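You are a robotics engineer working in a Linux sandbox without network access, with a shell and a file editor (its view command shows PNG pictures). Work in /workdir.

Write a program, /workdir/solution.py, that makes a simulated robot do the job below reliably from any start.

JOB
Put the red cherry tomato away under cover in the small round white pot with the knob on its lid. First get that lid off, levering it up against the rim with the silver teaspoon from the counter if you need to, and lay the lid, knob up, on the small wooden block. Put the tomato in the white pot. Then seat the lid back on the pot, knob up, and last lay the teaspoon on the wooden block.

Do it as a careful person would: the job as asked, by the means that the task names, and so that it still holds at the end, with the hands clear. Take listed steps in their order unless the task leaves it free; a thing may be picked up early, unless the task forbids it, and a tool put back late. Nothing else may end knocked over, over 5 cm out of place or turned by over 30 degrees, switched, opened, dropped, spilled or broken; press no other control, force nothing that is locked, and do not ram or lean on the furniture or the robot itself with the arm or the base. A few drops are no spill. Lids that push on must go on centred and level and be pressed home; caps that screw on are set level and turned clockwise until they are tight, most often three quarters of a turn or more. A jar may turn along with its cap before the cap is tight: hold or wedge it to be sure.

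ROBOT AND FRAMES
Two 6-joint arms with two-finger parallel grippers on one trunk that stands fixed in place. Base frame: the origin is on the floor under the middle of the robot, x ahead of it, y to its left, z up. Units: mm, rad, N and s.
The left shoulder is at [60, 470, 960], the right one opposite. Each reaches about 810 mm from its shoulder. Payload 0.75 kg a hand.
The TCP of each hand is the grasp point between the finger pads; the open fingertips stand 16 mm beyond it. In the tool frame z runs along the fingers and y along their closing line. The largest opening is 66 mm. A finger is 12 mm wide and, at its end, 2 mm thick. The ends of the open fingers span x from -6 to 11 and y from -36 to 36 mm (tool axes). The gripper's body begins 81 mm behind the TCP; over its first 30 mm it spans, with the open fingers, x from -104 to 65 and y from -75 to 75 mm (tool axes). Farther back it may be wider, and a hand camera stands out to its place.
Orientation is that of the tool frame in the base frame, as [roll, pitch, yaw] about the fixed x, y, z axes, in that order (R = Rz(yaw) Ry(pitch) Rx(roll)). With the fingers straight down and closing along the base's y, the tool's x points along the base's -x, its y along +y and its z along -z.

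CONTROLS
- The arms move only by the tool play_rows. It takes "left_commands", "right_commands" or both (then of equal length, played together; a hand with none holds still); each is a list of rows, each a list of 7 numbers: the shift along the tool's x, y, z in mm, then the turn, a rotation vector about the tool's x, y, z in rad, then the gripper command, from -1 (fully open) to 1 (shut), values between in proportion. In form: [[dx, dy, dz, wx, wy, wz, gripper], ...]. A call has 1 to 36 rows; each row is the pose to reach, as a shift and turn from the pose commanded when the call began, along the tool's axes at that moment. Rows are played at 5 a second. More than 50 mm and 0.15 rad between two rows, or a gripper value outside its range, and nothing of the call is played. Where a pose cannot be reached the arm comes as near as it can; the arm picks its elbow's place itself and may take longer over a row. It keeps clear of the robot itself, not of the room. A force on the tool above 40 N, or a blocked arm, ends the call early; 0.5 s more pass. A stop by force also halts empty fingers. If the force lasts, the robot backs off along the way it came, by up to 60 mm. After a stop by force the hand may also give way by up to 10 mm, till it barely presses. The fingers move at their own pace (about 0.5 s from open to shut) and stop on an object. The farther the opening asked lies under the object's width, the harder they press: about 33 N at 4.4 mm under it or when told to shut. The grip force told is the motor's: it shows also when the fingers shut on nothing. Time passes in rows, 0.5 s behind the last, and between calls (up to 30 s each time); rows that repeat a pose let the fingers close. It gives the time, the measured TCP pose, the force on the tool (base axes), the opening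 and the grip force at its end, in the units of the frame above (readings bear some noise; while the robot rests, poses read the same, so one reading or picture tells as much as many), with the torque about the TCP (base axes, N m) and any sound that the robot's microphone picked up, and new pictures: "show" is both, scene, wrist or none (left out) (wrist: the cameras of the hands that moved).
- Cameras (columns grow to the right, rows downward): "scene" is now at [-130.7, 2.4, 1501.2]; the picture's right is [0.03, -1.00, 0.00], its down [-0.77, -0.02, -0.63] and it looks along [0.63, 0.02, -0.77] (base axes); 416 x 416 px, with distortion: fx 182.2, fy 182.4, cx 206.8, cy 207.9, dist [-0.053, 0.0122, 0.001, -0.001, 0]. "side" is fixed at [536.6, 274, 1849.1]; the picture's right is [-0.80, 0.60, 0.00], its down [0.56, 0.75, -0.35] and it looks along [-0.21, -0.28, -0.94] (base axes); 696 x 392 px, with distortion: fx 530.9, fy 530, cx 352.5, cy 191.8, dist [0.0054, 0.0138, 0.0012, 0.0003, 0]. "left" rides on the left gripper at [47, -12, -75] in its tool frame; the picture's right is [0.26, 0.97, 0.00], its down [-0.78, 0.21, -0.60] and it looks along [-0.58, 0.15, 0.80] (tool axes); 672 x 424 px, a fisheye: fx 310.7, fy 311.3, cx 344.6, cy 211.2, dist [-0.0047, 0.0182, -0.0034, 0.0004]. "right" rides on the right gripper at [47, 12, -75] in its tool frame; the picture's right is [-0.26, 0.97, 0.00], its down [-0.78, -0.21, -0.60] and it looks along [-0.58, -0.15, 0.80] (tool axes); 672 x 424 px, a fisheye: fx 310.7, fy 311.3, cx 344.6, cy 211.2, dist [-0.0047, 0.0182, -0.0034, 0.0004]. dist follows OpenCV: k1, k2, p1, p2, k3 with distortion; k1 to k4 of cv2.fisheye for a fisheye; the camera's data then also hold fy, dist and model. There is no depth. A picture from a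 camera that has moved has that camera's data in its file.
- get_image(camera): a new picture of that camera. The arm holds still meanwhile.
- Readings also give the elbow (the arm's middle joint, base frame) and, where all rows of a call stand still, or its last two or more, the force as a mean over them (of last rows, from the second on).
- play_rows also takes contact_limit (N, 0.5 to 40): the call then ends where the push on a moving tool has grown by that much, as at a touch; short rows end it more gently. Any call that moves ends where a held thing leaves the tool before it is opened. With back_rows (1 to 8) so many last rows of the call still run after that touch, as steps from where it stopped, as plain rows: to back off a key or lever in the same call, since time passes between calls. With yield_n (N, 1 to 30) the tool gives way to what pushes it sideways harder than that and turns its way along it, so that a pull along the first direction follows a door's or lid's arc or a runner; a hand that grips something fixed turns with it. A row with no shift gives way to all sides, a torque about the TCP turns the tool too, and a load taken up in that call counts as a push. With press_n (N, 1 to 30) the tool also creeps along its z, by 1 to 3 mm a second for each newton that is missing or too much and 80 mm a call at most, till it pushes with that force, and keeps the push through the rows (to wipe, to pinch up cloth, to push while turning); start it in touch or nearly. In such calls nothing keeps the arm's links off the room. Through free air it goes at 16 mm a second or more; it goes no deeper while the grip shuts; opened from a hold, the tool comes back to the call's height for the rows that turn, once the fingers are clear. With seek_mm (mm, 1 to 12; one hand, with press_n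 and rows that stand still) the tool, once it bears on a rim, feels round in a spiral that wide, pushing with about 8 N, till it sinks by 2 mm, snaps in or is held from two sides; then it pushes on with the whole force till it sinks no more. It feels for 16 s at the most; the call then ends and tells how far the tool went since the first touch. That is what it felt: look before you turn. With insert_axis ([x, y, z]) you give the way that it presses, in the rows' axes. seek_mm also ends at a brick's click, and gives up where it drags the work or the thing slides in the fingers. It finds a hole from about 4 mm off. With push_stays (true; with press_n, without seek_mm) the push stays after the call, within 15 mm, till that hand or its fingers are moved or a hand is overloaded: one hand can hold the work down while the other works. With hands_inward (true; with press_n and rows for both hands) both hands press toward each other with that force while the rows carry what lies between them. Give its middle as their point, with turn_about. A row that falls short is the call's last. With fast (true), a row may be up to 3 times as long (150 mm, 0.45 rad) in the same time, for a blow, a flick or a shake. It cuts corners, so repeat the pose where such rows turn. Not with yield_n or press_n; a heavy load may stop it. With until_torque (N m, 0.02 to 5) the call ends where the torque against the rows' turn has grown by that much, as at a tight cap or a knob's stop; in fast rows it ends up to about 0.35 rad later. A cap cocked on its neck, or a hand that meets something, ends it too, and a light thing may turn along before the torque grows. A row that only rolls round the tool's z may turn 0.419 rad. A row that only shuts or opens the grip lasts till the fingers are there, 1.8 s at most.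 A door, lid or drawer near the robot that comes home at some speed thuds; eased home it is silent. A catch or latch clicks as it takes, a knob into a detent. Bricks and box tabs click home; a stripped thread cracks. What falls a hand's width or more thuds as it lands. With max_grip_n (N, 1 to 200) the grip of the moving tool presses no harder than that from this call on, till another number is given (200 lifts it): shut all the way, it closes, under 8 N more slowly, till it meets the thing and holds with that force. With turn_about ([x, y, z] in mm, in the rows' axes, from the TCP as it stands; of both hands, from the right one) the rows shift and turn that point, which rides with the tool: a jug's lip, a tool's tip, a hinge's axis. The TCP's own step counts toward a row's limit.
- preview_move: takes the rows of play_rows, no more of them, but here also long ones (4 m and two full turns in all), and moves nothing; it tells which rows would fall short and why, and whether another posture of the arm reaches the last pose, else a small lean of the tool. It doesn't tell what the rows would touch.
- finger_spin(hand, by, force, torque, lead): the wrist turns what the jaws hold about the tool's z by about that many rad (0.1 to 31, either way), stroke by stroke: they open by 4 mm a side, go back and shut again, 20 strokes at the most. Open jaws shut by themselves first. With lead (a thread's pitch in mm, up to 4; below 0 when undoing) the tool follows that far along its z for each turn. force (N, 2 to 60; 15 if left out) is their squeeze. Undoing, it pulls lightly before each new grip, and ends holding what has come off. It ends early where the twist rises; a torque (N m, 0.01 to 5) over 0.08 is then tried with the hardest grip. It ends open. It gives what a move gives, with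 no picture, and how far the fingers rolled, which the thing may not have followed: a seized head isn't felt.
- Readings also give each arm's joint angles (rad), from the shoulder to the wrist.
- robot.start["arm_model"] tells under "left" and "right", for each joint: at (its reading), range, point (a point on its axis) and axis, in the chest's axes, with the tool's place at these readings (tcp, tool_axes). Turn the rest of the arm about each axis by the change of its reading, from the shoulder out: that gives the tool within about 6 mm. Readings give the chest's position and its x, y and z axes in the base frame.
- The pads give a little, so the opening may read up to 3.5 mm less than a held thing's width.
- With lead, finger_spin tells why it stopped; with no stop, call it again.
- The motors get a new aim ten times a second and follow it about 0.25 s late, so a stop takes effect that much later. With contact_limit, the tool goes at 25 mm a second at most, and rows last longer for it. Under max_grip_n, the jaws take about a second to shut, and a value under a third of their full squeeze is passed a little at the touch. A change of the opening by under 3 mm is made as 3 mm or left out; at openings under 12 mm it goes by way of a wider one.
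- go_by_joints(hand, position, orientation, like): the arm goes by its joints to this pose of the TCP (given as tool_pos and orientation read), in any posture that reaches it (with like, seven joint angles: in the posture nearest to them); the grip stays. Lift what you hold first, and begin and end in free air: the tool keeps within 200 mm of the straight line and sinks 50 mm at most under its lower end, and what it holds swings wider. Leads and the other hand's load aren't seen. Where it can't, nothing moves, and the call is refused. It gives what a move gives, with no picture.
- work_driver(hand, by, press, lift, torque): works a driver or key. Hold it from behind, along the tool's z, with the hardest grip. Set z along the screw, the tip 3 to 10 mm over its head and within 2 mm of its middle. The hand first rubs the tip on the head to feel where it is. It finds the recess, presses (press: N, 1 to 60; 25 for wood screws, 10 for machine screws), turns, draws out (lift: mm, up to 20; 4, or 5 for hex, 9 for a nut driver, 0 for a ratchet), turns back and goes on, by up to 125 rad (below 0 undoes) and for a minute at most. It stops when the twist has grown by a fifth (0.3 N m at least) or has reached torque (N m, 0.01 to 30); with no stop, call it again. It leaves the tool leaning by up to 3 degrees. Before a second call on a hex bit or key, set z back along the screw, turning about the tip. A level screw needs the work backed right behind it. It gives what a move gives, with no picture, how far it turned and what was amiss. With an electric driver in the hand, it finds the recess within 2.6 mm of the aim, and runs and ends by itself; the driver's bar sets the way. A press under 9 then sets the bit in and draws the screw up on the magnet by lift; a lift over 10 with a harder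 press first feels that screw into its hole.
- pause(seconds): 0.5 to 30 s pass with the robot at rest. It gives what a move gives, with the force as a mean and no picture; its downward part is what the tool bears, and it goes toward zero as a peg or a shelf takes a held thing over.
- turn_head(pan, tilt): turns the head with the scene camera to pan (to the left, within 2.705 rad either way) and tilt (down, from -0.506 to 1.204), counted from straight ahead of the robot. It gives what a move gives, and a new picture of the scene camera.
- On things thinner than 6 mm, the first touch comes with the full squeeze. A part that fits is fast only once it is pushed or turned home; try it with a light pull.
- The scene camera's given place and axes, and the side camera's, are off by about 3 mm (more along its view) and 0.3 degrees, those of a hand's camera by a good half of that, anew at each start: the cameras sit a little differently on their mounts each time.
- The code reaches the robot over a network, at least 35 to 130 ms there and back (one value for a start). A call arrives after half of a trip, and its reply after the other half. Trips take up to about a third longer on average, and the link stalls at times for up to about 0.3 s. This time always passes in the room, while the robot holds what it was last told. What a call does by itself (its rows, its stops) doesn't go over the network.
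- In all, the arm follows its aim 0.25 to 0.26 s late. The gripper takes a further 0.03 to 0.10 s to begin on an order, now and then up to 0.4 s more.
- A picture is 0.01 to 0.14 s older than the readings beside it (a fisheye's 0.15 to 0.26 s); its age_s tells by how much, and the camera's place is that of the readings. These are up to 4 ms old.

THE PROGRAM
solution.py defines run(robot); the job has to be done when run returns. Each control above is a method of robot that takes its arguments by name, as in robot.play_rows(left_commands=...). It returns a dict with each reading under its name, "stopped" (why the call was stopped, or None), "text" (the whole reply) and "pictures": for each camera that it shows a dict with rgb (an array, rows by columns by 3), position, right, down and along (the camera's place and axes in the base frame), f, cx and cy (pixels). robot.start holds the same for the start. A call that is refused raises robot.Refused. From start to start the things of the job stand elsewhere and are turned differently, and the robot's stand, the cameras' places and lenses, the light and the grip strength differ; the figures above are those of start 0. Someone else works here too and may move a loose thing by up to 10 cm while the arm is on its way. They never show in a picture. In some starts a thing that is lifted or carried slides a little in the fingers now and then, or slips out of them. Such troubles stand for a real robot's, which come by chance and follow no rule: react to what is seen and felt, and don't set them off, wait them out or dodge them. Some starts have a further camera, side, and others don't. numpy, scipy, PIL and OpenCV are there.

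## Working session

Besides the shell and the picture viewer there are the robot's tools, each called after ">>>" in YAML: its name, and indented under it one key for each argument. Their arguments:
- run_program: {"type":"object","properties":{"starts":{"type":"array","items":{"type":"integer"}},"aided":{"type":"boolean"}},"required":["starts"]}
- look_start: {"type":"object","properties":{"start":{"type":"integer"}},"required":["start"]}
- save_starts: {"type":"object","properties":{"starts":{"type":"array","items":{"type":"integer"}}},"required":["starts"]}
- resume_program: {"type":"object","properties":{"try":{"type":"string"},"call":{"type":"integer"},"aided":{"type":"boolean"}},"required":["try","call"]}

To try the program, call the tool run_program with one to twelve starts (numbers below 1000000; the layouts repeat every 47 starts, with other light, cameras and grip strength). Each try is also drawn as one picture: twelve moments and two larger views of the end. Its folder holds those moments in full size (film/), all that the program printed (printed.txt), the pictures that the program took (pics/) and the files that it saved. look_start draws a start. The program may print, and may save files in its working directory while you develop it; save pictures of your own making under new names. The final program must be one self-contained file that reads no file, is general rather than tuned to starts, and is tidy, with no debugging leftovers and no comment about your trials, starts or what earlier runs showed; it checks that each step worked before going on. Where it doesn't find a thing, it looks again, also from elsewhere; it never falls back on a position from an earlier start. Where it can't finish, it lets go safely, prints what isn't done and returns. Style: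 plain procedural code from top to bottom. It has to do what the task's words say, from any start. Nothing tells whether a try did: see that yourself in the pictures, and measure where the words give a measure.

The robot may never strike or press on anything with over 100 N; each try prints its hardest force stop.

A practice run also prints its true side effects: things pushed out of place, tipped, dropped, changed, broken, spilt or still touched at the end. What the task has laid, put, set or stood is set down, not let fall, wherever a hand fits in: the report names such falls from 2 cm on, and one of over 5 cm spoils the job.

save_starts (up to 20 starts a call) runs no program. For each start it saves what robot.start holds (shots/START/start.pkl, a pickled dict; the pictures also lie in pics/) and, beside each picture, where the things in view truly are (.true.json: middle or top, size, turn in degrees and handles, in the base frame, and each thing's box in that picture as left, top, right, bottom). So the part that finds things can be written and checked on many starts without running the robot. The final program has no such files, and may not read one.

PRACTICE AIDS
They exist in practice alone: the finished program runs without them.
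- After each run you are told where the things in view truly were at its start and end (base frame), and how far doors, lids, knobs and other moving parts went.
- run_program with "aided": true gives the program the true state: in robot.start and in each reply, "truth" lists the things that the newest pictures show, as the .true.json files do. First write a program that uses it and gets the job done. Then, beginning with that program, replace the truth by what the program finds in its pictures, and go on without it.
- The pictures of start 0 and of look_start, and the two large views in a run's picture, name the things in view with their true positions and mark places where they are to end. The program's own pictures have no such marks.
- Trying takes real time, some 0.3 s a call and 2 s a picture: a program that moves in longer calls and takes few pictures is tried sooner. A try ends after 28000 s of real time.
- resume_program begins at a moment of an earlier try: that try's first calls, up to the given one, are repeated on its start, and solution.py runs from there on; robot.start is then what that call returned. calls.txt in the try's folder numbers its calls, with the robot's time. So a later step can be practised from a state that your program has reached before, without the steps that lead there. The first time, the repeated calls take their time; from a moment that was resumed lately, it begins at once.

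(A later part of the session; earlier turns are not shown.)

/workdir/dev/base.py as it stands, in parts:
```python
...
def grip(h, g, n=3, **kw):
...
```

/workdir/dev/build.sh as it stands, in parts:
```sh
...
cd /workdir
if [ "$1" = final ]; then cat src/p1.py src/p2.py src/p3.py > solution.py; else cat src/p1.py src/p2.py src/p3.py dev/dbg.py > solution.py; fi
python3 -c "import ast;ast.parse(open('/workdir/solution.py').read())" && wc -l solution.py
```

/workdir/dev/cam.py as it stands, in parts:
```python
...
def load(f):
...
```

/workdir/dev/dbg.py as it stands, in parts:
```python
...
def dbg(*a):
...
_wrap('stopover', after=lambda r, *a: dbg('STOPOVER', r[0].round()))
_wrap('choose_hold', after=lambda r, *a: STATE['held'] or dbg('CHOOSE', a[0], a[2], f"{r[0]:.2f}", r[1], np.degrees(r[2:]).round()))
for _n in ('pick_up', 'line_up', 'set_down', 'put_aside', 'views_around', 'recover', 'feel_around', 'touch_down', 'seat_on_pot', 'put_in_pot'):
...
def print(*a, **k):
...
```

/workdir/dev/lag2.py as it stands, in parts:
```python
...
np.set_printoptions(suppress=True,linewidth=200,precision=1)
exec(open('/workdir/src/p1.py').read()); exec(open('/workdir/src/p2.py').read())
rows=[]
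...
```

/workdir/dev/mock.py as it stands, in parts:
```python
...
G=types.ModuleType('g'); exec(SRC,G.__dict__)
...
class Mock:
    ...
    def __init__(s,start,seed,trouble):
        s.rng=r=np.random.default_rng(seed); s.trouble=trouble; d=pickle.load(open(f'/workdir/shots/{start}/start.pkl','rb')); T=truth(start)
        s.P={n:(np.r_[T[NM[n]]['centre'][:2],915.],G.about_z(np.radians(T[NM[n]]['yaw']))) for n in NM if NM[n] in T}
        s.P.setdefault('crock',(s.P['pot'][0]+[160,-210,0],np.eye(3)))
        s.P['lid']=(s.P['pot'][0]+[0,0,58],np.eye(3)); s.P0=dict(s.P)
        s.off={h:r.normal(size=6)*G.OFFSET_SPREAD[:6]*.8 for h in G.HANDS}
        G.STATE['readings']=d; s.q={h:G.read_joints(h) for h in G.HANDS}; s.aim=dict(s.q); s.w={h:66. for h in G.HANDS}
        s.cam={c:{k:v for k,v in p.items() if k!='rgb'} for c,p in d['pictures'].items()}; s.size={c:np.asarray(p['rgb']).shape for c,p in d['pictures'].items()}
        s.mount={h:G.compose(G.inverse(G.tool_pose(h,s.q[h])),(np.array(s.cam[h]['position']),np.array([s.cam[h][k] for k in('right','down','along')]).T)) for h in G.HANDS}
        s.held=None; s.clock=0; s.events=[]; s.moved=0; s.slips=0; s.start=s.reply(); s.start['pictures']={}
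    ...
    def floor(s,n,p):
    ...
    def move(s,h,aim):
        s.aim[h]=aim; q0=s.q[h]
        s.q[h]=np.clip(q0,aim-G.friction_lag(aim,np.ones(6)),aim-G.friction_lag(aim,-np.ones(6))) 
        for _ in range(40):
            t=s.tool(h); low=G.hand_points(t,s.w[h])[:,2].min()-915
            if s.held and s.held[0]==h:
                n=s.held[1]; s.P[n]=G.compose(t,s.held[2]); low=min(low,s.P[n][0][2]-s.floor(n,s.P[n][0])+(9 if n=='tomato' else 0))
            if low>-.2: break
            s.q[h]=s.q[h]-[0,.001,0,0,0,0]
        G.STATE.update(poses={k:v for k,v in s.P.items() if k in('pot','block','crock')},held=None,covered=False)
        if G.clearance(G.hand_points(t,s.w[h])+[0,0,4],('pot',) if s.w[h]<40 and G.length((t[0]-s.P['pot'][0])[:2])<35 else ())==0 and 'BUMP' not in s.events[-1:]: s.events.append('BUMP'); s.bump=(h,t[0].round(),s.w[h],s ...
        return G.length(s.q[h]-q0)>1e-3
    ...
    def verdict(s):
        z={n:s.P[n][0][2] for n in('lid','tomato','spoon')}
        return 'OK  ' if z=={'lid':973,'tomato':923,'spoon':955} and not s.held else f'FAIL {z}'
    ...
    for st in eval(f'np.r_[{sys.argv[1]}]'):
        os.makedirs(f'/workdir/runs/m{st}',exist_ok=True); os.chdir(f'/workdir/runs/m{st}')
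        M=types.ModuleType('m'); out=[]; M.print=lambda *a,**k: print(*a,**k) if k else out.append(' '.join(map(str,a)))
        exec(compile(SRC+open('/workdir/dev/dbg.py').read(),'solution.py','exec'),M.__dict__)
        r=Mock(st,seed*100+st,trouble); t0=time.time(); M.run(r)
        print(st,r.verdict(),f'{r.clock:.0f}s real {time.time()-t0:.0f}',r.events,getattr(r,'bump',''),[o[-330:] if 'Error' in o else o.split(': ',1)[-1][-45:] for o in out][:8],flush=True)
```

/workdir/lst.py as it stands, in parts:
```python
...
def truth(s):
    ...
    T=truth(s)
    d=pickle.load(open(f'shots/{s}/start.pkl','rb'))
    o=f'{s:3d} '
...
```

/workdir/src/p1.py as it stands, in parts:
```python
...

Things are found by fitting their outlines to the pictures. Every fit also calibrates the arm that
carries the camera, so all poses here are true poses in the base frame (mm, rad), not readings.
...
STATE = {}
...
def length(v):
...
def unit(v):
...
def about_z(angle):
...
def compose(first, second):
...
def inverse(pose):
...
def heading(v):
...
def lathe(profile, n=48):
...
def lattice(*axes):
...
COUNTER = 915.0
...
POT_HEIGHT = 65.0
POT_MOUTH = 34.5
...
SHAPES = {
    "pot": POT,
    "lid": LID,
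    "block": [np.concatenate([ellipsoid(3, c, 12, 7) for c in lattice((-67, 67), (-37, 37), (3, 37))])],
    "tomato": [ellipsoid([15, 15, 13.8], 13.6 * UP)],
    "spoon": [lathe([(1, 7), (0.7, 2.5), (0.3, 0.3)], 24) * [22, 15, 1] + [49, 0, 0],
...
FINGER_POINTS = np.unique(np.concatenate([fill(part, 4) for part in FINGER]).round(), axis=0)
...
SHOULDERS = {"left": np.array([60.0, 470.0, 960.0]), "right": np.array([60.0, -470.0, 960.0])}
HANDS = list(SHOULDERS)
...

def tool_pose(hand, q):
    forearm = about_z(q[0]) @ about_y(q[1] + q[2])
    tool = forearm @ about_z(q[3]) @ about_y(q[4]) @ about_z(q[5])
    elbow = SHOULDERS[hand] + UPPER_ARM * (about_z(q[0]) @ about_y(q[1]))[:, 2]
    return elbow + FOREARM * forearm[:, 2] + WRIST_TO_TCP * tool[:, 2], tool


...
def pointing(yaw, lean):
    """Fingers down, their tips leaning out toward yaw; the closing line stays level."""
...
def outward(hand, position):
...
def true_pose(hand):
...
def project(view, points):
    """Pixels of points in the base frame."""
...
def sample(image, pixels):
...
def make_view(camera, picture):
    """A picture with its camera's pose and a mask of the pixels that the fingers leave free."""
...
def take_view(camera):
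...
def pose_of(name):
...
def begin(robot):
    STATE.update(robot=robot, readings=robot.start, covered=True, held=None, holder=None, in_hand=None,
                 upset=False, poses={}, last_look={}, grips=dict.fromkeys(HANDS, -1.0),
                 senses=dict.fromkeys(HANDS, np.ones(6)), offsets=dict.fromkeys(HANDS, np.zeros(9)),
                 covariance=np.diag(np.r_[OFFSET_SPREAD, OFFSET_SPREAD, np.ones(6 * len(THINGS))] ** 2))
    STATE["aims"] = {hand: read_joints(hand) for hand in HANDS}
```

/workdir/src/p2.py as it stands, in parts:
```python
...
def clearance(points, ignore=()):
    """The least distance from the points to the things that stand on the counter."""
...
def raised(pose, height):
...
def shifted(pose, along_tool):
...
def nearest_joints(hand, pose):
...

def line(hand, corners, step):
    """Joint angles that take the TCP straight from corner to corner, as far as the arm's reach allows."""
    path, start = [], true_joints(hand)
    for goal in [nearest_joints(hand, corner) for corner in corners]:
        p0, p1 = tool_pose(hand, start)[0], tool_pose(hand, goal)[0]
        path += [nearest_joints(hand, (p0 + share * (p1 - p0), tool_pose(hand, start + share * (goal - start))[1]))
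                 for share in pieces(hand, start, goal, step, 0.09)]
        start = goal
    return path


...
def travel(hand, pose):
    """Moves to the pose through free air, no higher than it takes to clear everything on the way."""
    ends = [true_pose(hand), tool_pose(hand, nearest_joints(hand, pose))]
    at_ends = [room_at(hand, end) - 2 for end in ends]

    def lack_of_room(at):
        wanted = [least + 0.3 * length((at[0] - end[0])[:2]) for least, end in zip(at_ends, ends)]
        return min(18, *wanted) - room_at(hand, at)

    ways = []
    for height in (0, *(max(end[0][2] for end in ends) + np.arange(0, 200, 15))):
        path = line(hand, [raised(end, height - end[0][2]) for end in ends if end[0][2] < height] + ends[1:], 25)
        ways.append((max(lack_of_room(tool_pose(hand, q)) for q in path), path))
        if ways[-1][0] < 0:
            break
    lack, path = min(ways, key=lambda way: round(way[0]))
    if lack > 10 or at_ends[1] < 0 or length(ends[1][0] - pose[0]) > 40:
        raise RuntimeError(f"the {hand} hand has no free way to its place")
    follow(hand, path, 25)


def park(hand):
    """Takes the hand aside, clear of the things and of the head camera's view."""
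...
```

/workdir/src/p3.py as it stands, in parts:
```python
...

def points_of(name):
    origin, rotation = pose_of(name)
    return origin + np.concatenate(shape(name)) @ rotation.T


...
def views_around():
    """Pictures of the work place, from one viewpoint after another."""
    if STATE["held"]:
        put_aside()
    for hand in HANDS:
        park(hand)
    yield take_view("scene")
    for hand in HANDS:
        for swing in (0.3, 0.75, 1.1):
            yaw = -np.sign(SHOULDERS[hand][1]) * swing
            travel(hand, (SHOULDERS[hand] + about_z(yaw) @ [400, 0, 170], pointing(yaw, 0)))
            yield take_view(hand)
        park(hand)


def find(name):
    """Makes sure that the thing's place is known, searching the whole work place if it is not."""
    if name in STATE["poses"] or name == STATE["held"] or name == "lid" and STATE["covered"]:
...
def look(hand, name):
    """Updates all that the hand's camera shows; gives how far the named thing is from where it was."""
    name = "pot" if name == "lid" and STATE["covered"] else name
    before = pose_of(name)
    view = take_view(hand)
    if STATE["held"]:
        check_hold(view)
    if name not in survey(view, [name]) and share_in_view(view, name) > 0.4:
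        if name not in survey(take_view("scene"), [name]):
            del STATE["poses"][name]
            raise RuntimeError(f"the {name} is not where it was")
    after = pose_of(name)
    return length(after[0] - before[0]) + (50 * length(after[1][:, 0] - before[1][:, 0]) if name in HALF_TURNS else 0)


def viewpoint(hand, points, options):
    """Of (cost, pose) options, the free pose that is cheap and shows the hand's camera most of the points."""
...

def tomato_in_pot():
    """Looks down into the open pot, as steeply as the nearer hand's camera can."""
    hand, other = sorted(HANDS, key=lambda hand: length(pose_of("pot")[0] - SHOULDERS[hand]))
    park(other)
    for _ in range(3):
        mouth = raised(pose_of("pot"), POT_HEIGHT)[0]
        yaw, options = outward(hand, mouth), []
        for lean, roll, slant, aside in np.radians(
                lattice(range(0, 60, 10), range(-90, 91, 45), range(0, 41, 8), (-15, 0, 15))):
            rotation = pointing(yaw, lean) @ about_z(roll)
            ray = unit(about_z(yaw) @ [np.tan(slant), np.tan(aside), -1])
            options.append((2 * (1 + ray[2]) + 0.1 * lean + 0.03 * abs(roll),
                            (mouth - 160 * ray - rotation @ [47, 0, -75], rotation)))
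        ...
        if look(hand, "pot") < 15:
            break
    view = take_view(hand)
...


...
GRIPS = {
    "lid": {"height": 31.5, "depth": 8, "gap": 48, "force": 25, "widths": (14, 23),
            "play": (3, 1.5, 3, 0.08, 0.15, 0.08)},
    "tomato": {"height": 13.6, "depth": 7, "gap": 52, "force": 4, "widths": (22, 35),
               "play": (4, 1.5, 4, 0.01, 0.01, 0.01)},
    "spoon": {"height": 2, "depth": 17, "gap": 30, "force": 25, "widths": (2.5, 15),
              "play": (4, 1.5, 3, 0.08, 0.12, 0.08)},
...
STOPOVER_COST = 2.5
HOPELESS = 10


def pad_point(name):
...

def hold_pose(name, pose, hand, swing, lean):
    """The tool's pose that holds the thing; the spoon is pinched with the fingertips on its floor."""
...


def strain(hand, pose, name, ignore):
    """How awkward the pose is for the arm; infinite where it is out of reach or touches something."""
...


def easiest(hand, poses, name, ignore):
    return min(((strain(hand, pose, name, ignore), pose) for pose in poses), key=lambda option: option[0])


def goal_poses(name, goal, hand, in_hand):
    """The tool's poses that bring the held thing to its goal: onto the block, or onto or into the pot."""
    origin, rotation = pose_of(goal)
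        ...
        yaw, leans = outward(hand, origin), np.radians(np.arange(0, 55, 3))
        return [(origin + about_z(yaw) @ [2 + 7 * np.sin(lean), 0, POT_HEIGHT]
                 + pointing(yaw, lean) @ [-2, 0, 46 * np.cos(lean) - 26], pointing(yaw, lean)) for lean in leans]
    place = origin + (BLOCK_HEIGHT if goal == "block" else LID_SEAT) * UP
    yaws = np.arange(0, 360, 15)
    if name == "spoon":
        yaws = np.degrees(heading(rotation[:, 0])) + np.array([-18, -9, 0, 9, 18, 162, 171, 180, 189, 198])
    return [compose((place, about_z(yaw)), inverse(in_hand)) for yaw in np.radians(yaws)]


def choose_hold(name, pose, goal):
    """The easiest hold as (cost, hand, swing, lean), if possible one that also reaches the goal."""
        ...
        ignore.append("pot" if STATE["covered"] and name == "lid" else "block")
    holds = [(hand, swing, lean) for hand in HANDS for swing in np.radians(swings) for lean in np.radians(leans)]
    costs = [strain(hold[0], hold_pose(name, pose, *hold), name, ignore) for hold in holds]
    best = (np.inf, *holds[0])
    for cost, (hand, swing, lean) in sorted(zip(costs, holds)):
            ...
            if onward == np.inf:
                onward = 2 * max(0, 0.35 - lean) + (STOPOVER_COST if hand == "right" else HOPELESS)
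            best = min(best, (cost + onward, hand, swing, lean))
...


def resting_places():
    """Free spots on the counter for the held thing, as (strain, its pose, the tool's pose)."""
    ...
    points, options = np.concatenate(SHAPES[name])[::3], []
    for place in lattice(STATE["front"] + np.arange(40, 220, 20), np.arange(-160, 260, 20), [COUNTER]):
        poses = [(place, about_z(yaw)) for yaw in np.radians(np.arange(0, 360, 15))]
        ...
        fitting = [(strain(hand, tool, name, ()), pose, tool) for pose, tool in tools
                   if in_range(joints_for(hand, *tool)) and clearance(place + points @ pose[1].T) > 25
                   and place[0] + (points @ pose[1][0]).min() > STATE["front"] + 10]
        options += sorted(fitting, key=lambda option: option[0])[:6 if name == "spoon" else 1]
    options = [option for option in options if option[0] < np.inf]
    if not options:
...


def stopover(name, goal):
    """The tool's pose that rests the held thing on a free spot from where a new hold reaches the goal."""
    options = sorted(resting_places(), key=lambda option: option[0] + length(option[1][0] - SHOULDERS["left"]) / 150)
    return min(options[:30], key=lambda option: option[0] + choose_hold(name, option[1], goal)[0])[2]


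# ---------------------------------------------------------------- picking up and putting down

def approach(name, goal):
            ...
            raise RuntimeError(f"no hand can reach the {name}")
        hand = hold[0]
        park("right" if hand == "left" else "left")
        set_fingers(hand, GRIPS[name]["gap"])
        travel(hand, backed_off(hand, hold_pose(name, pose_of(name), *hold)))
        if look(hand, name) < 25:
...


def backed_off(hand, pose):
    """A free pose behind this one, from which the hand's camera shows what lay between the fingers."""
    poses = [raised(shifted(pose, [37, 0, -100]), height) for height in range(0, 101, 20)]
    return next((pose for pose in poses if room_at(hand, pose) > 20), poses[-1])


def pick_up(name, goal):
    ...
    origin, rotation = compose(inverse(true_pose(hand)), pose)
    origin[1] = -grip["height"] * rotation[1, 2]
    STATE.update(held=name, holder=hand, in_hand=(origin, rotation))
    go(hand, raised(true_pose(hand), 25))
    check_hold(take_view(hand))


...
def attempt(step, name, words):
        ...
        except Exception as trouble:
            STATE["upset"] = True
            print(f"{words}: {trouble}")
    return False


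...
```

```bash
cd /workdir; cat > /tmp/l.py <<'E'
import sys; sys.path.insert(0,'/workdir')
from lst import truth
import numpy as np
for s in range(20):
    T=truth(s); p=np.array(T['sugar bowl']['centre'][:2])
    o=f"{s:2d} pot {p.round()}"
    for n in ('spoon rest block','teaspoon','cherry tomato','salt crock'):
        if n in T: o+=f" | {n[:5]} {(np.array(T[n]['centre'][:2])-p).round()} {T[n]['yaw']:.0f}"
    print(o, [n for n in T if n not in ('sugar bowl','sugar bowl lid','spoon rest block','teaspoon','cherry tomato','salt crock')])
E
python3 /tmp/l.py | cut -c1-190
```

```text
 0 pot [490.  29.] | spoon [-49. 175.] 8 | teasp [-90. -70.] -90 | cherr [  42. -235.] 57 | salt  [ 160. -209.] -90 ['canister lid']
 1 pot [540.  31.] | spoon [  4. 168.] 113 | teasp [-94. -95.] 19 | cherr [ -82. -297.] -75 []
 2 pot [440.  38.] | spoon [-73. 223.] -21 | teasp [-105.  -37.] -78 | cherr [ -31. -176.] 37 ['canister lid']
 3 pot [490.  50.] | spoon [-19. 202.] -100 | teasp [ -62. -103.] -163 | cherr [ -12. -354.] -54 []
 4 pot [490.  97.] | spoon [-25. 141.] 54 | teasp [-85. -53.] -95 | cherr [ -89. -327.] -51 []
 5 pot [464. 100.] | spoon [-53. 139.] -82 | teasp [-85. -87.] -99 | cherr [ -12. -287.] -98 []
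 6 pot [540.  75.] | spoon [-45. 158.] 1 | teasp [ -64. -136.] 104 | cherr [  11. -214.] 4 ['canister lid']
 7 pot [410.  50.] | spoon [ 39. 171.] -72 | teasp [ -43. -133.] 167 | cherr [  39. -368.] -37 | salt  [ 160. -209.] -90 ['canister lid']
 8 pot [490.  93.] | spoon [ 14. 218.] 162 | teasp [-90. -70.] -90 | cherr [ -90. -224.] 114 []
 9 pot [490.  74.] | spoon [-21. 183.] -101 | teasp [ -51. -118.] -175 | cherr [  -9. -266.] 168 []
10 pot [571.   0.] | spoon [-65. 187.] -162 | teasp [-90. -70.] -90 | cherr [ -29. -114.] 112 []
11 pot [451. 100.] | spoon [ 39. 180.] -166 | teasp [ -61. -134.] -54 | cherr [  69. -246.] -9 ['canister lid']
12 pot [440. 131.] | spoon [-40. 141.] -108 | teasp [ -60. -158.] -140 | cherr [  53. -200.] 171 ['canister lid']
13 pot [465. 100.] | spoon [ -9. 190.] -85 | teasp [ -65. -143.] -58 | cherr [  25. -154.] -38 ['front right burner knob']
14 pot [490. 124.] | spoon [  5. 163.] 180 | teasp [-105.  -66.] -98 | cherr [ -39. -363.] 54 []
15 pot [415. 100.] | spoon [ 37. 180.] 168 | teasp [-90. -70.] -90 | cherr [ -51. -184.] 92 []
16 pot [490.  67.] | spoon [-33. 178.] 13 | teasp [-44. -92.] -172 | cherr [ -69. -301.] 174 []
17 pot [440.  52.] | spoon [-70. 182.] -163 | teasp [-86. -89.] -168 | cherr [ -36. -333.] 63 | salt  [ 160. -210.] -90 ['canister lid']
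18 pot [440.  90.] | spoon [-60. 198.] 85 | teasp [-114.  -75.] 97 | cherr [ -71. -397.] 39 []
19 pot [440. 130.] | spoon [-63. 141.] -74 | teasp [ -72. -182.] -161 | cherr [ -65. -274.] 116 []
```

```bash
cd /workdir; python3 - <<'E'
p='src/p3.py'; s=open(p).read()
s=s.replace('''    yield take_view("scene")
    for hand in HANDS:
        for swing in (0.3, 0.75, 1.1):
            yaw = -np.sign(SHOULDERS[hand][1]) * swing
            travel(hand, (SHOULDERS[hand] + about_z(yaw) @ [400, 0, 170], pointing(yaw, 0)))
            yield take_view(hand)
        park(hand)
''','''    yield take_view("scene")
    for name in ("pot", "block"):
        if name in STATE["poses"]:
            yield take_view(hover_over(name))
    for hand in HANDS:
        park(other_than(hand))
        for swing in (0.3, 0.75, 1.1):
            yaw = -np.sign(SHOULDERS[hand][1]) * swing
            travel(hand, (SHOULDERS[hand] + about_z(yaw) @ [400, 0, 170], pointing(yaw, 0)))
            yield take_view(hand)
''')
old=s[s.index('def tomato_in_pot():'):s.index('    view = take_view(hand)\n    outside')]
s=s.replace(old,'''def hover_over(name):
    """Takes the nearer hand's camera as steeply over the thing as the arm allows; gives that hand."""
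    top = raised(pose_of(name), POT_HEIGHT)[0]
    hand = min(HANDS, key=lambda hand: length(top - SHOULDERS[hand]))
    yaw, options = outward(hand, top), []
    for lean, roll, slant, aside in np.radians(
            lattice(range(0, 60, 10), range(-90, 91, 45), range(0, 41, 8), (-15, 0, 15))):
        rotation = pointing(yaw, lean) @ about_z(roll)
        ray = unit(about_z(yaw) @ [np.tan(slant), np.tan(aside), -1])
        options.append((2 * (1 + ray[2]) + 0.1 * lean + 0.03 * abs(roll),
                        (top - 160 * ray - rotation @ [47, 0, -75], rotation)))
    park(other_than(hand))
    travel(hand, viewpoint(hand, top + lathe([(POT_MOUTH, 0), (POT_MOUTH / 2, 0)]), options))
    return hand


def tomato_in_pot():
    """True if a look down into the open pot shows something red there."""
    for _ in range(3):
        hand = hover_over("pot")
        if look(hand, "pot") < 15:
            break
''')
s=s.replace('''park("right" if hand == "left" else "left")''','''park(other_than(hand))''')
s=s.replace('''    poses = [raised(shifted(pose, [37, 0, -100]), height) for height in range(0, 101, 20)]
''','''    poses = [within_reach(hand, raised(shifted(pose, [37, 0, -100]), height)) for height in range(0, 101, 20)]
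''')
s=s.replace('''    costs = [strain(hold[0], hold_pose(name, pose, *hold), name, ignore) for hold in holds]
''','''    costs = [strain(hold[0], hold_pose(name, pose, *hold), name, ignore) + STATE["failed"].count((name, *hold[:2]))
             for hold in holds]
''')
s=s.replace('''        hand = hold[0]
        park(other_than(hand))
''','''        hand = hold[0]
        STATE["trying"] = (name, *hold[:2])
        park(other_than(hand))
''')
s=s.replace('''    STATE.update(held=name, holder=hand, in_hand=(origin, rotation))
''','''    STATE.update(held=name, holder=hand, in_hand=(origin, rotation), trying=None)
''')
s=s.replace('''            STATE["upset"] = True
''','''            STATE.update(upset=True, failed=STATE["failed"] + [STATE["trying"]], trying=None)
''')
open(p,'w').write(s)
p='src/p2.py'; s=open(p).read()
s=s.replace('''def line(hand, corners, step):''','''def within_reach(hand, pose):
    return tool_pose(hand, nearest_joints(hand, pose))


def line(hand, corners, step):''')
s=s.replace("ends = [true_pose(hand), tool_pose(hand, nearest_joints(hand, pose))]","ends = [true_pose(hand), within_reach(hand, pose)]")
open(p,'w').write(s)
p='src/p1.py'; s=open(p).read()
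s=s.replace('''def tool_pose(hand, q):''','''def other_than(hand):
    return "right" if hand == "left" else "left"


def tool_pose(hand, q):''')
s=s.replace('''upset=False, poses={}, last_look={}, grips=dict.fromkeys(HANDS, -1.0),
''','''upset=False, trying=None, failed=[], poses={}, last_look={}, grips=dict.fromkeys(HANDS, -1.0),
''')
open(p,'w').write(s)
p='dev/mock.py'; s=open(p).read()
s=s.replace("d=pickle.load(open(f'/workdir/shots/{start}/start.pkl','rb')); T=truth(start)","d=pickle.load(open(f'/workdir/shots/{start%20}/start.pkl','rb')); T=truth(start%20)")
s=s.replace("        s.P['lid']=(s.P['pot'][0]+[0,0,58]","""        if start>=100:
            q=np.random.default_rng(start); pot=np.array([q.uniform(405,575),q.uniform(0,135),915.])
            if pot[0]>520: pot[1]=q.uniform(0,80)
            s.P={'pot':(pot,np.eye(3)),'crock':(pot+[160,-210,0],np.eye(3))}
            for n,lo,hi,c in(('block',(-75,138),(40,225),25),('spoon',(-115,-182),(-43,-37),28),('tomato',(-90,-400),(70,-114),30)):
                while 1:
                    p=(pot+np.r_[q.uniform(lo,hi),0],G.about_z(q.uniform(0,6.28))); pts=p[0]+np.concatenate(G.SHAPES[n])@p[1].T
                    G.STATE.update(poses=s.P,held=None,covered=False)
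                    if G.clearance(pts)>c and pts[:,0].min()>pot[0]-165 and p[0][0]<560: s.P[n]=p; break
        s.P['lid']=(s.P['pot'][0]+[0,0,58]""")
s=s.replace("os.makedirs(f'/workdir/runs/m{st}',exist_ok=True); os.chdir(f'/workdir/runs/m{st}')","os.makedirs(f'/tmp/mock/m{st}',exist_ok=True); os.chdir(f'/tmp/mock/m{st}')")
s=s.replace("""        print(st,r.verdict(),""","""        out=[o for o in out if 'held thing left' not in o]
        if r.events[-1:]==['BUMP'] and r.bump[2]==30 and r.bump[3] is None and r.events.count('BUMP')==1: r.events.pop(); r.bump=''
        if r.verdict()[0]=='O' and not out and not any(e[:4] in('BUMP','FALL') for e in r.events): print(st,end=' ',flush=True); os.remove('log.pkl'); continue
        print(); print(st,r.verdict(),""")
s=s.replace("z={n:s.P[n][0][2] for n","z={n:float(s.P[n][0][2]) for n").replace("s.bump=(h,t[0].round(),s.w[h],s.held and s.held[1],s.clock)","s.bump=(h,t[0].round().tolist(),float(s.w[h]),s.held and s.held[1],round(s.clock))")
open(p,'w').write(s)
E
rm -rf runs/m*; (timeout 570 python3 dev/mock.py 5,10,100:125 3 1 > /tmp/a.txt 2>&1 & timeout 570 python3 dev/mock.py 125:155 3 0 > /tmp/b.txt 2>&1; wait); cut -c1-400 /tmp/a.txt; echo; cut -c1-400 /tmp/b.txt
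```

```text
5 
10 FAIL {'lid': 915.0, 'tomato': 923.0, 'spoon': 915.0} 392s real 29 ['slip lid 87->915', 'slip lid 86->915', 'moved pot [39. -2.]']  ['the fingers have missed the lid', 'the fingers have missed the lid', 'no hand can reach the lid', 'no hand can reach the lid', 'seating the lid on the pot', 'laying the teaspoon on the block']
100 101 102 103 104 105 106 107 
108 FAIL {'lid': 980.0, 'tomato': 923.0, 'spoon': 915.0} 346s real 17 ['slip tomato 46->915', 'slip lid 21->980']  ['the fingers have missed the lid', 'the fingers have missed the lid', 'the fingers have missed the lid', 'the fingers have missed the lid', 'the fingers have missed the lid', 'seating the lid on the pot', 'laying the teaspoon on the block']
109 110 111 112 113 114 115 116 117 
118 FAIL {'lid': 973.0, 'tomato': 923.0, 'spoon': 915.0} 828s real 51 ['moved spoon [-29.  49.]', 'slip tomato 75->915', 'slip spoon 15->915']  ['no hand can bring the spoon to the block', 'no hand can bring the spoon to the block', 'no hand can bring the spoon to the block', 'no hand can bring the spoon to the block', 'no hand can bring the spoon to the block', 'laying the teaspoon on the block']
119 120 121 
122 FAIL {'lid': 973.0, 'tomato': 923.0, 'spoon': 915.0} 891s real 53 ['slip lid 12->955', 'slip tomato 59->915', 'moved block [ 28. -12.]', 'moved pot [28. 20.]']  ['no hand can bring the spoon to the block', 'no hand can bring the spoon to the block', 'no hand can bring the spoon to the block', 'no hand can bring the spoon to the block', 'no hand can bring the spoon to the block', 'no hand can b

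125 126 127 128 
129 FAIL {'lid': 973.0, 'tomato': 923.0, 'spoon': 915.0} 800s real 52 []  ['no hand can bring the spoon to the block', 'no hand can bring the spoon to the block', 'no hand can bring the spoon to the block', 'no hand can bring the spoon to the block', 'no hand can bring the spoon to the block', 'no hand can bring the spoon to the block', 'laying the teaspoon on the block']
130 131 132 133 
134 OK   164s real 17 ['FALL tomato 45->923']  []
135 136 137 138 139 140 141 
142 FAIL {'lid': 973.0, 'tomato': 923.0, 'spoon': 915.0} 792s real 54 []  ['no hand can bring the spoon to the block', 'no hand can bring the spoon to the block', 'no hand can bring the spoon to the block', 'no hand can bring the spoon to the block', 'no hand can bring the spoon to the block', 'no hand can bring the spoon to the block', 'laying the teaspoon on the block']
143 144 
145 FAIL {'lid': 973.0, 'tomato': 923.0, 'spoon': 915.0} 798s real 49 []  ['no hand can bring the spoon to the block', 'no hand can bring the spoon to the block', 'no hand can bring the spoon to the block', 'no hand can bring the spoon to the block', 'no hand can bring the spoon to the block', 'no hand can bring the spoon to the block', 'laying the teaspoon on the block']
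146 147 148 149 150 151 
```

```bash
cd /tmp/mock; for m in 129 142 145 118 122; do echo == $m; head -6 m$m/dbg.txt | grep "pot\|block" | cut -c1-70; grep -A9999 "PICK_UP spoon" m$m/dbg.txt | grep "CHOOSE\|STOPOVER\|HOLD spoon" | head -5 | cut -c1-130; done
```

```text
== 129
[  2]    pot    q1.00 s1.00 at [466.9  33.5 915. ] err [-3.4  2.   0. 
[  2]    block  q1.00 s1.00 at [495.3 249.  915. ] err [-3.4  1.8  0. 
[ 66] CHOOSE spoon block 2.94 right [ 0. 20.]
[ 77]    HOLD spoon q0.89 s0.37 grip pt [ 2.1 -0.  17. ] up [-0.356 -0.005 -0.935] tilt 0.4 at [ 420.7 -108.   940.4] err [-0.6  0
[ 77] STOPOVER [505. -63. 934.]
[ 83] CHOOSE spoon block 2.86 right [ 0. 20.]
[ 92]    HOLD spoon q0.90 s0.40 grip pt [ 2.3  0.2 17.5] up [-0.353 -0.004 -0.936] tilt 0.3 at [508.2 -59.7 940.5] err [-0.7  1.  
== 142
[  2]    pot    q1.00 s1.00 at [405.7  16.5 915. ] err [-3.1  2.   0. 
[  2]    block  q1.00 s1.00 at [405.2 237.6 915. ] err [-3.1  1.5  0. 
[ 66] CHOOSE spoon block 3.00 right [ 0. 20.]
[ 77]    HOLD spoon q0.90 s0.39 grip pt [ 2.2 -0.  17.2] up [-0.352 -0.014 -0.936] tilt 0.4 at [ 358.5 -133.8  940.5] err [-0.7  0
[ 77] STOPOVER [ 417. -123.  934.]
[ 83] CHOOSE spoon block 2.85 right [ 0. 20.]
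[ 92]    HOLD spoon q0.90 s0.40 grip pt [ 2.4  0.2 16.9] up [-0.353 -0.001 -0.935] tilt 0.2 at [ 420.3 -119.3  940.5] err [-0.7  0
== 145
[  2]    pot    q1.00 s1.00 at [503.7  38.2 915. ] err [-3.4  1.9  0. 
[  2]    block  q1.00 s1.00 at [528.9 194.3 915. ] err [-3.3  1.8  0. 
[ 66] CHOOSE spoon block 3.02 right [180.  20.]
[ 77]    HOLD spoon q0.93 s0.50 grip pt [ 2.2  0.1 17. ] up [-0.346 -0.013 -0.938] tilt 0.3 at [ 440.9 -106.2  940.6] err [-0.3  0
[ 77] STOPOVER [499. -83. 934.]
[ 83] CHOOSE spoon block 2.86 right [180.  20.]
[ 92]    HOLD spoon q0.93 s0.49 grip pt [ 2.4  0.1 17.1] up [-0.349 -0.002 -0.937] tilt 0.1 at [501.7 -79.8 940.7] err [-0.2  0.2 
== 118
[  2]    pot    q1.00 s1.00 at [559.5  24.3 915. ] err [-3.7  2.1  0. 
[  2]    block  q1.00 s1.00 at [509.7 207.9 915. ] err [-3.3  1.6  0. 
[ 90] CHOOSE spoon block 3.04 right [180.  20.]
[101]    HOLD spoon q0.93 s0.49 grip pt [ 2.1  0.2 16.5] up [-0.344 -0.01  -0.939] tilt 0.1 at [482.1 -99.6 940.7] err [-0.7  0.6 
[101] STOPOVER [ 531. -103.  933.]
[107] CHOOSE spoon block 2.87 right [180.  20.]
[116]    HOLD spoon q0.93 s0.49 grip pt [ 2.4  0.2 16.9] up [-0.348 -0.003 -0.937] tilt 0.1 at [533.4 -99.6 940.6] err [-0.7  0.8 
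== 122
[  2]    pot    q1.00 s1.00 at [541.8  32.2 915. ] err [-3.5  2.   0. 
[  2]    block  q1.00 s1.00 at [491.  241.3 915. ] err [-3.4  1.5  0. 
[112] CHOOSE spoon block 3.05 right [ 0. 20.]
[123]    HOLD spoon q0.90 s0.40 grip pt [ 1.5 -0.  17. ] up [-0.349  0.006 -0.937] tilt 0.4 at [ 485.2 -139.   940.6] err [-0.9  1
[123] STOPOVER [ 497. -103.  934.]
[129] CHOOSE spoon block 2.87 right [ 0. 20.]
[138]    HOLD spoon q0.90 s0.41 grip pt [ 2.3  0.  17.2] up [-0.354 -0.006 -0.935] tilt 0.4 at [ 500.5 -100.2  940.2] err [-0.9  1
```

```bash
cd /workdir; cat > dev/feas.py <<'E'
"""Planner-level feasibility over random layouts with shoves. usage: feas.py first last [shove]"""
import sys,types,time,numpy as np
np.set_printoptions(suppress=True,precision=0)
G=types.ModuleType('g'); exec(''.join(open(f'/workdir/src/{p}.py').read() for p in ('p1','p2','p3')),G.__dict__); S=G.STATE
def pts(n,p): return p[0]+np.concatenate(G.SHAPES[n])@p[1].T
def layout(k,shove):
    q=np.random.default_rng(k); pot=np.array([q.uniform(405,575),q.uniform(0,135),915.])
    if pot[0]>520: pot[1]=q.uniform(0,80)
    P={'pot':(pot,np.eye(3)),'crock':(pot+[160,-210,0],np.eye(3))}; S.update(poses=P,held=None,covered=False,failed=[],holder=None)
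    for n,lo,hi,c in(('block',(-75,138),(40,225),25),('spoon',(-115,-182),(-43,-37),28),('tomato',(-90,-400),(70,-114),30)):
        while 1:
            p=(pot+np.r_[q.uniform(lo,hi),0],G.about_z(q.uniform(0,6.28)))
            if G.clearance(pts(n,p))>c and pts(n,p)[:,0].min()>pot[0]-165 and p[0][0]<560: P[n]=p; break
    S['front']=min(pts(n,p)[:,0].min() for n,p in P.items())
    if shove:
        n=['spoon','tomato','pot','block'][k%4]; old=P.pop(n)
        for _ in range(200):
            a=q.uniform(0,6.28); p=(old[0]+q.uniform(40,100)*np.array([np.cos(a),np.sin(a),0]),G.about_z(q.uniform(-.5,.5))@old[1])
            if G.clearance(pts(n,p))>15 and pts(n,p)[:,0].min()>pot[0]-165: old=p; break
        P[n]=old
    S['covered']=True
def bring(name,goal):
    log=[]
    for _ in range(4):
        pose=G.pose_of(name); cost,*hold=G.choose_hold(name,pose,goal)
        if cost==np.inf: return None,log+['unreachable']
        log.append(f"{hold[0][0]}{np.degrees(hold[1]):.0f}/{np.degrees(hold[2]):.0f}@{pose[0][:2]}{np.degrees(G.heading(pose[1][:,0])):.0f}")
        S.update(held=name,holder=hold[0],in_hand=G.compose(G.inverse(G.hold_pose(name,pose,*hold)),pose)); S['poses'].pop(name,None); S['covered']&=name!='lid'
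        c,t=G.easiest(hold[0],G.goal_poses(name,goal,hold[0],S['in_hand']),name,(goal,))
        if c<np.inf: S['held']=None; return G.compose(t,S['in_hand']),log
        try: t=G.stopover(name,goal)
        except RuntimeError: return None,log+['no spot']
        S['poses'][name]=G.compose(t,S['in_hand']); S['held']=None
    return None,log+['loop']
if __name__=='__main__':
    shove=len(sys.argv)>3; relays={}; worst=0
    for k in range(int(sys.argv[1]),int(sys.argv[2])):
        layout(k,shove)
        for name,goal in(('lid','block'),('tomato','pot'),('lid','pot'),('spoon','block')):
            t0=time.time(); p,log=bring(name,goal); worst=max(worst,time.time()-t0)
            if p is None: print(k,name,goal,'pot',S['poses']['pot'][0][:2],'block',S['poses']['block'][0][:2],'front',round(S['front']),log[:3],log[-1],flush=True); break
            if len(log)>1: relays[name,len(log)]=relays.get((name,len(log)),0)+1
            if goal=='block': S['poses'][name]=p
            S['covered']=name=='lid' and goal=='pot'
    print(relays,'worst time',round(worst,1))
E
python3 - <<'E'
p='/workdir/src/p3.py'; s=open(p).read()
s=s.replace('''def easiest(hand, poses, name, ignore):
    return min(((strain(hand, pose, name, ignore), pose) for pose in poses), key=lambda option: option[0])
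''','''def easiest(hand, options, name, ignore):
    """The best of (cost, pose) options once the strain is added to their costs."""
    return min(((cost + strain(hand, pose, name, ignore), pose) for cost, pose in options), key=lambda o: o[0])
''')
s=s.replace('''    """The tool's poses that bring the held thing to its goal: onto the block, or onto or into the pot."""''','''    """The tool's (cost, pose) options that bring the held thing onto the block, or onto or into the pot."""''')
s=s.replace('''        return [(origin + about_z(yaw) @ [2 + 7 * np.sin(lean), 0, POT_HEIGHT]
                 + pointing(yaw, lean) @ [-2, 0, 46 * np.cos(lean) - 26], pointing(yaw, lean)) for lean in leans]''','''        return [(0, (origin + about_z(yaw) @ [2 + 7 * np.sin(lean), 0, POT_HEIGHT]
                     + pointing(yaw, lean) @ [-2, 0, 46 * np.cos(lean) - 26], pointing(yaw, lean))) for lean in leans]''')
s=s.replace('''    yaws = np.arange(0, 360, 15)
    if name == "spoon":
        yaws = np.degrees(heading(rotation[:, 0])) + np.array([-18, -9, 0, 9, 18, 162, 171, 180, 189, 198])
    return [compose((place, about_z(yaw)), inverse(in_hand)) for yaw in np.radians(yaws)]
''','''    yaws = [(0, yaw) for yaw in np.radians(np.arange(0, 360, 15))]
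    if name == "spoon":
        yaws = [(askew ** 2, end + askew) for end, askew in np.radians(lattice((0, 180), range(-27, 28, 9)))]
    return [(cost, compose((place, rotation @ about_z(yaw)), inverse(in_hand))) for cost, yaw in yaws]
''')
s=s.replace('''def choose_hold(name, pose, goal):''','''def choose_hold(name, pose, goal, hands=HANDS):''')
s=s.replace("holds = [(hand, swing, lean) for hand in HANDS for","holds = [(hand, swing, lean) for hand in hands for")
s=s.replace('''(STOPOVER_COST if hand == "right" else HOPELESS)''','''STOPOVER_COST * (4 if hand == nearer_hand(goal) else 1)''')
s=s.replace("HOPELESS = 10\n","")
s=s.replace('''        options += sorted(fitting, key=lambda option: option[0])[:6 if name == "spoon" else 1]
''','''        options += sorted(fitting, key=lambda option: option[0])[:None if name == "spoon" else 1]
''')
old=s[s.index('    options = sorted(resting_places(), key=lambda option: option[0] + length(option[1][0] - SHOULDERS["left"])'):s.index('# ---------------------------------------------------------------- picking up')]
s=s.replace(old,'''    hand, rated = nearer_hand(goal), []
    for cost, pose, tool in sorted(resting_places(), key=lambda o: o[0] + length(o[1][0] - SHOULDERS[hand]) / 150):
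        rated.append((cost + choose_hold(name, pose, goal, [hand])[0], tool))
        if sum(total < 4 * STOPOVER_COST for total, _ in rated) == 15:
            break
    return min(rated, key=lambda option: option[0])[1]


''')
s=s.replace('''    hand = min(HANDS, key=lambda hand: length(top - SHOULDERS[hand]))
    yaw, options''','''    hand = nearer_hand(name)
    yaw, options''')
s=s.replace('''def points_of(name):''','''def nearer_hand(name):
    return min(HANDS, key=lambda hand: length(pose_of(name)[0] - SHOULDERS[hand]))


def points_of(name):''')
open(p,'w').write(s)
E
(timeout 500 python3 dev/feas.py 100 250 > /tmp/a.txt 2>&1 & timeout 500 python3 dev/feas.py 300 450 s > /tmp/b.txt 2>&1; wait); cut -c1-220 /tmp/a.txt; echo; cut -c1-220 /tmp/b.txt
```

```text
110 spoon block pot [563.  57.] block [546. 216.] front 461 ['r0/25@[480. -49.]95', 'r0/20@[501. -80.]75', 'r0/20@[501. -80.]75'] loop
129 spoon block pot [470.  32.] block [499. 247.] front 390 ['r0/20@[ 421. -109.]70', 'r0/15@[ 470. -120.]-30', 'r0/15@[ 470. -120.]-30'] loop
142 spoon block pot [409.  15.] block [408. 236.] front 343 ['r0/20@[ 359. -134.]91', 'r0/20@[ 403. -140.]-60', 'r0/20@[ 403. -140.]-60'] loop
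158 spoon block pot [570.  48.] block [535. 272.] front 461 ['r180/20@[ 491. -126.]-88', 'r180/20@[501. -80.]-105', 'r180/20@[501. -80.]-105'] loop
183 tomato pot pot [567.  55.] block [501. 260.] front 459 ['r0/20@[ 483. -236.]-152', 'r0/20@[ 499. -160.]-150', 'r0/20@[ 499. -160.]-150'] loop
191 spoon block pot [570.   8.] block [541. 198.] front 474 ['r180/25@[496. -92.]-78', 'r180/25@[ 554. -100.]-150', 'r180/25@[ 554. -100.]-150'] loop
197 spoon block pot [564.  64.] block [555. 230.] front 449 ['r0/20@[ 520. -115.]3', 'r0/20@[ 489. -120.]105', 'r0/20@[ 489. -120.]105'] loop
206 tomato pot pot [552.  80.] block [514. 295.] front 435 ['r0/20@[ 528. -273.]-150', 'r0/20@[ 475. -160.]-135', 'r0/20@[ 475. -160.]-135'] loop
218 spoon block pot [572.  64.] block [521. 212.] front 465 ['r180/20@[486. -96.]-97', 'r180/20@[505. -80.]-105', 'r180/20@[505. -80.]-105'] loop
221 spoon block pot [482.  35.] block [511. 232.] front 402 ['r0/20@[ 431. -103.]72', 'r0/20@[ 482. -120.]-30', 'r0/20@[ 482. -120.]-30'] loop
{('tomato', 2): 19, ('spoon', 2): 51} worst time 3.2

328 spoon block pot [563.  62.] block [541. 279.] front 466 ['r0/20@[ 442. -116.]65', 'r0/20@[506. -80.]75', 'r0/20@[506. -80.]75'] loop
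363 spoon block pot [567.  41.] block [466. 266.] front 440 ['r0/20@[510. -93.]-9', 'r0/20@[ 480. -120.]105', 'r0/20@[ 480. -120.]105'] loop
417 tomato pot pot [567.  65.] block [537. 257.] front 450 ['r40/20@[ 473. -160.]-51', 'r-20/20@[ 530. -100.]-120', 'r-20/20@[ 530. -100.]-120'] loop
{('spoon', 2): 52, ('tomato', 2): 22} worst time 3.7
```

```bash
cd /workdir; cat > /tmp/e.py <<'E'
import sys,pickle,types,numpy as np,cv2; sys.path.insert(0,'/workdir')
from lst import truth
G=types.ModuleType('g'); exec(''.join(open(f'/workdir/src/{p}.py').read() for p in ('p1','p2','p3')),G.__dict__)
out=[]
for s in (0,10,7,13,1,19):
    d=pickle.load(open(f'shots/{s}/start.pkl','rb')); v=G.make_view('scene',d['pictures']['scene']); p=np.array(truth(s)['sugar bowl']['centre'][:2])
    # top-down rectified picture, 1 px = 2 mm, x up
    xs=np.arange(p[0]+300,p[0]-340,-2.); ys=np.arange(p[1]+420,p[1]-560,-2.)
    P=np.stack(np.broadcast_arrays(xs[:,None],ys[None],915.),-1)
    im=G.sample(v['colour'],G.project(v,P)).astype(np.uint8)[...,::-1].copy()
    for k in (-100,-150,-200,-250,-300): r=int((300-k)/2); cv2.line(im,(0,r),(25,r),(0,255,255),1); cv2.putText(im,str(k),(27,r+4),0,.35,(0,255,255))
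    out.append(im)
cv2.imwrite('/tmp/e.png',np.vstack([np.hstack(out[:3]),np.hstack(out[3:])]))
E
python3 /tmp/e.py
```

```text
(no output)
```

View /tmp/e.png

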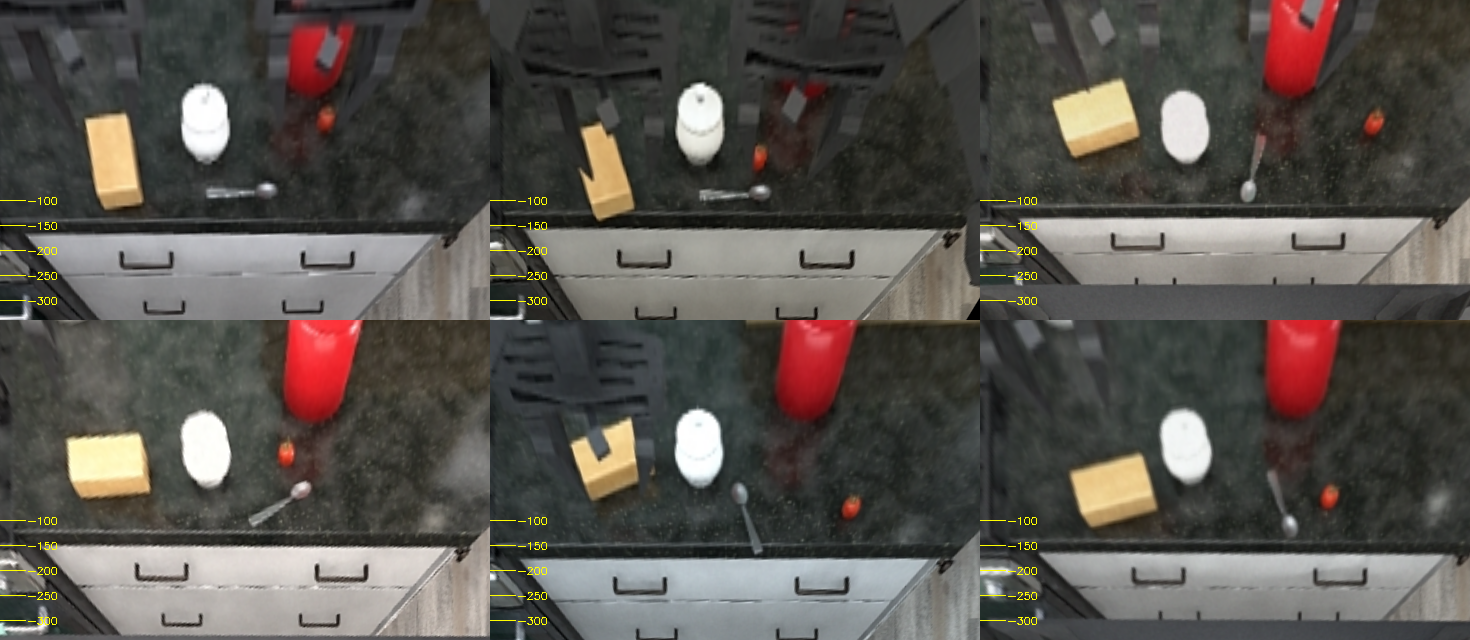

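```bash
cd /workdir; python3 - <<'E'
p='/workdir/src/p3.py'; s=open(p).read()
old=s[s.index('def hold_pose('):s.index('def strain(')]
s=s.replace(old,'''def hold_pose(name, pose, hand, swing, lean, along):
    """The tool's pose that holds the thing; the spoon is pinched with the fingertips on its floor."""
    rotation = pointing(swing + (heading(pose[1][:, 0]) if name == "spoon" else outward(hand, pose[0])), lean)
    position = shifted(pose, [along, 0, GRIPS[name]["height"]])[0] - rotation @ pad_point(name)
    if name == "spoon":
        position[2] = pose[0][2] - (FINGER_POINTS @ rotation[2]).min()
    return position, rotation


''')
old=s[s.index('def choose_hold('):s.index('def resting_places(')]
s=s.replace(old,'''def choose_hold(name, pose, goal, hands=HANDS):
    """The easiest hold as (cost, hand, swing, lean, along), if possible one that also reaches the goal."""
    swings, leans, alongs = (0, 20, -20, 40, -40, 65, -65, 90, -90), range(0, 56, 5), [0]
    if name == "spoon":
        swings, leans, alongs = (0, 180), range(-35, 56, 5), (0, 18, -25, -50)
    ignore = [name]
    if pose[0][2] > COUNTER + 20:
        ignore.append("pot" if STATE["covered"] and name == "lid" else "block")
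    holds = list(product(hands, np.radians(swings), np.radians(leans), alongs))
    costs = [strain(hold[0], hold_pose(name, pose, *hold), name, ignore) + abs(hold[3]) / 40
             + STATE["failed"].count((name, *hold[:2])) for hold in holds]
    best = (np.inf, *holds[0])
    for cost, hold in sorted(zip(costs, holds)):
        if cost < best[0]:
            hand, in_hand = hold[0], compose(inverse(hold_pose(name, pose, *hold)), pose)
            onward = easiest(hand, goal_poses(name, goal, hand, in_hand), name, (name, goal))[0]
            if onward == np.inf:
                onward = 2 * max(0, GRIPS[name]["far lean"] - hold[2]) + STOPOVER_COST * (4 if hand == nearer_hand(goal) else 1)
            best = min(best, (cost + onward, *hold))
    return best


''')
s=s.replace('''"widths": (14, 23),''','''"widths": (14, 23), "far lean": 0.6,''').replace('''"widths": (22, 35),''','''"widths": (22, 35), "far lean": 0.6,''').replace('''"widths": (2.5, 15),''','''"widths": (2.5, 20), "far lean": 0.35,''')
s=s.replace('''lattice(STATE["front"] + np.arange(40, 220, 20), np.arange(-160, 260, 20), [COUNTER])''','''lattice(STATE["front"] + np.arange(25, 210, 20), np.arange(-160, 260, 20), [COUNTER])''')
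s=s.replace('''clearance(place + points @ pose[1].T) > 25
                   and place[0] + (points @ pose[1][0]).min() > STATE["front"] + 10]''','''clearance(place + points @ pose[1].T) > 18
                   and place[0] + (points @ pose[1][0]).min() > STATE["front"]]''')
s=s.replace('''    origin[1] = -grip["height"] * rotation[1, 2]
''','''    origin[1] = -rotation[1] @ [hold[3], 0, grip["height"]]
''')
open(p,'w').write(s)
p='/workdir/dev/feas.py'; s=open(p).read()
s=s.replace("{np.degrees(hold[2]):.0f}@","{np.degrees(hold[2]):.0f}/{hold[3]}@")
s=s.replace("if __name__=='__main__':\n","if __name__=='__main__':\n    import os\n    if 'FL' in os.environ: G.GRIPS['spoon']['far lean']=float(os.environ['FL'])\n")
open(p,'w').write(s)
p='/workdir/dev/dbg.py'; s=open(p).read()
s=s.replace("np.degrees(r[2:]).round()))","np.degrees(r[2:4]).round(), r[4]))")
open(p,'w').write(s)
E
(timeout 560 python3 dev/feas.py 100 250 > /tmp/a.txt 2>&1 & FL=0 timeout 560 python3 dev/feas.py 100 250 > /tmp/b.txt 2>&1; wait); cut -c1-220 /tmp/a.txt; echo; cut -c1-220 /tmp/b.txt
```

```text
191 spoon block pot [570.   8.] block [541. 198.] front 474 ['r180/25/0@[496. -92.]-78', 'r180/20/0@[ 519. -160.]-60', 'r180/20/0@[ 519. -160.]-60'] loop
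198 spoon block pot [541.   7.] block [531. 213.] front 440 ['r0/20/0@[ 459. -149.]94', 'r0/20/0@[ 505. -120.]-30', 'r0/20/0@[ 505. -120.]-30'] loop
{('tomato', 2): 21, ('spoon', 2): 54} worst time 6.5

145 spoon block pot [507.  36.] block [532. 192.] front 425 ['r180/0/0@[ 441. -106.]-83', 'r180/0/0@[ 490. -140.]-45', 'r180/0/0@[ 490. -140.]-45'] loop
191 spoon block pot [570.   8.] block [541. 198.] front 474 ['r180/25/0@[496. -92.]-78', 'r180/0/0@[ 519. -160.]-60', 'r180/0/0@[ 519. -160.]-60'] loop
198 spoon block pot [541.   7.] block [531. 213.] front 440 ['r0/0/0@[ 459. -149.]94', 'r180/0/0@[ 485. -160.]-60', 'r180/0/0@[ 485. -160.]-60'] loop
221 spoon block pot [482.  35.] block [511. 232.] front 402 ['r0/0/0@[ 431. -103.]72', 'r0/0/0@[ 467. -120.]150', 'r0/0/0@[ 467. -120.]150'] loop
{('tomato', 2): 21, ('spoon', 2): 57} worst time 5.7
```

```bash
cd /workdir; python3 - <<'E'
p='/workdir/src/p3.py'; s=open(p).read()
s=s.replace(''' "far lean": 0.6,''','').replace(''' "far lean": 0.35,''','')
s=s.replace('''                onward = 2 * max(0, GRIPS[name]["far lean"] - hold[2]) + STOPOVER_COST * (4 if hand == nearer_hand(goal) else 1)
''','''                # A stopover is needed, and leaning fingers reach more places for it.
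                onward = 2 * max(0, 0.5 - hold[2]) + STOPOVER_COST * (4 if hand == nearer_hand(goal) else 1)
''')
open(p,'w').write(s)
E
(timeout 560 python3 dev/feas.py 100 250 > /tmp/a.txt 2>&1 & timeout 560 python3 dev/feas.py 300 450 s > /tmp/b.txt 2>&1; wait); cut -c1-220 /tmp/a.txt; echo; cut -c1-220 /tmp/b.txt
```

```text
191 spoon block pot [570.   8.] block [541. 198.] front 474 ['r180/30/0@[496. -92.]-78', 'r180/30/0@[ 519. -160.]-60', 'r180/30/0@[ 519. -160.]-60'] loop
{('tomato', 2): 21, ('spoon', 2): 51} worst time 6.8

{('spoon', 2): 52, ('tomato', 2): 23} worst time 4.2
```

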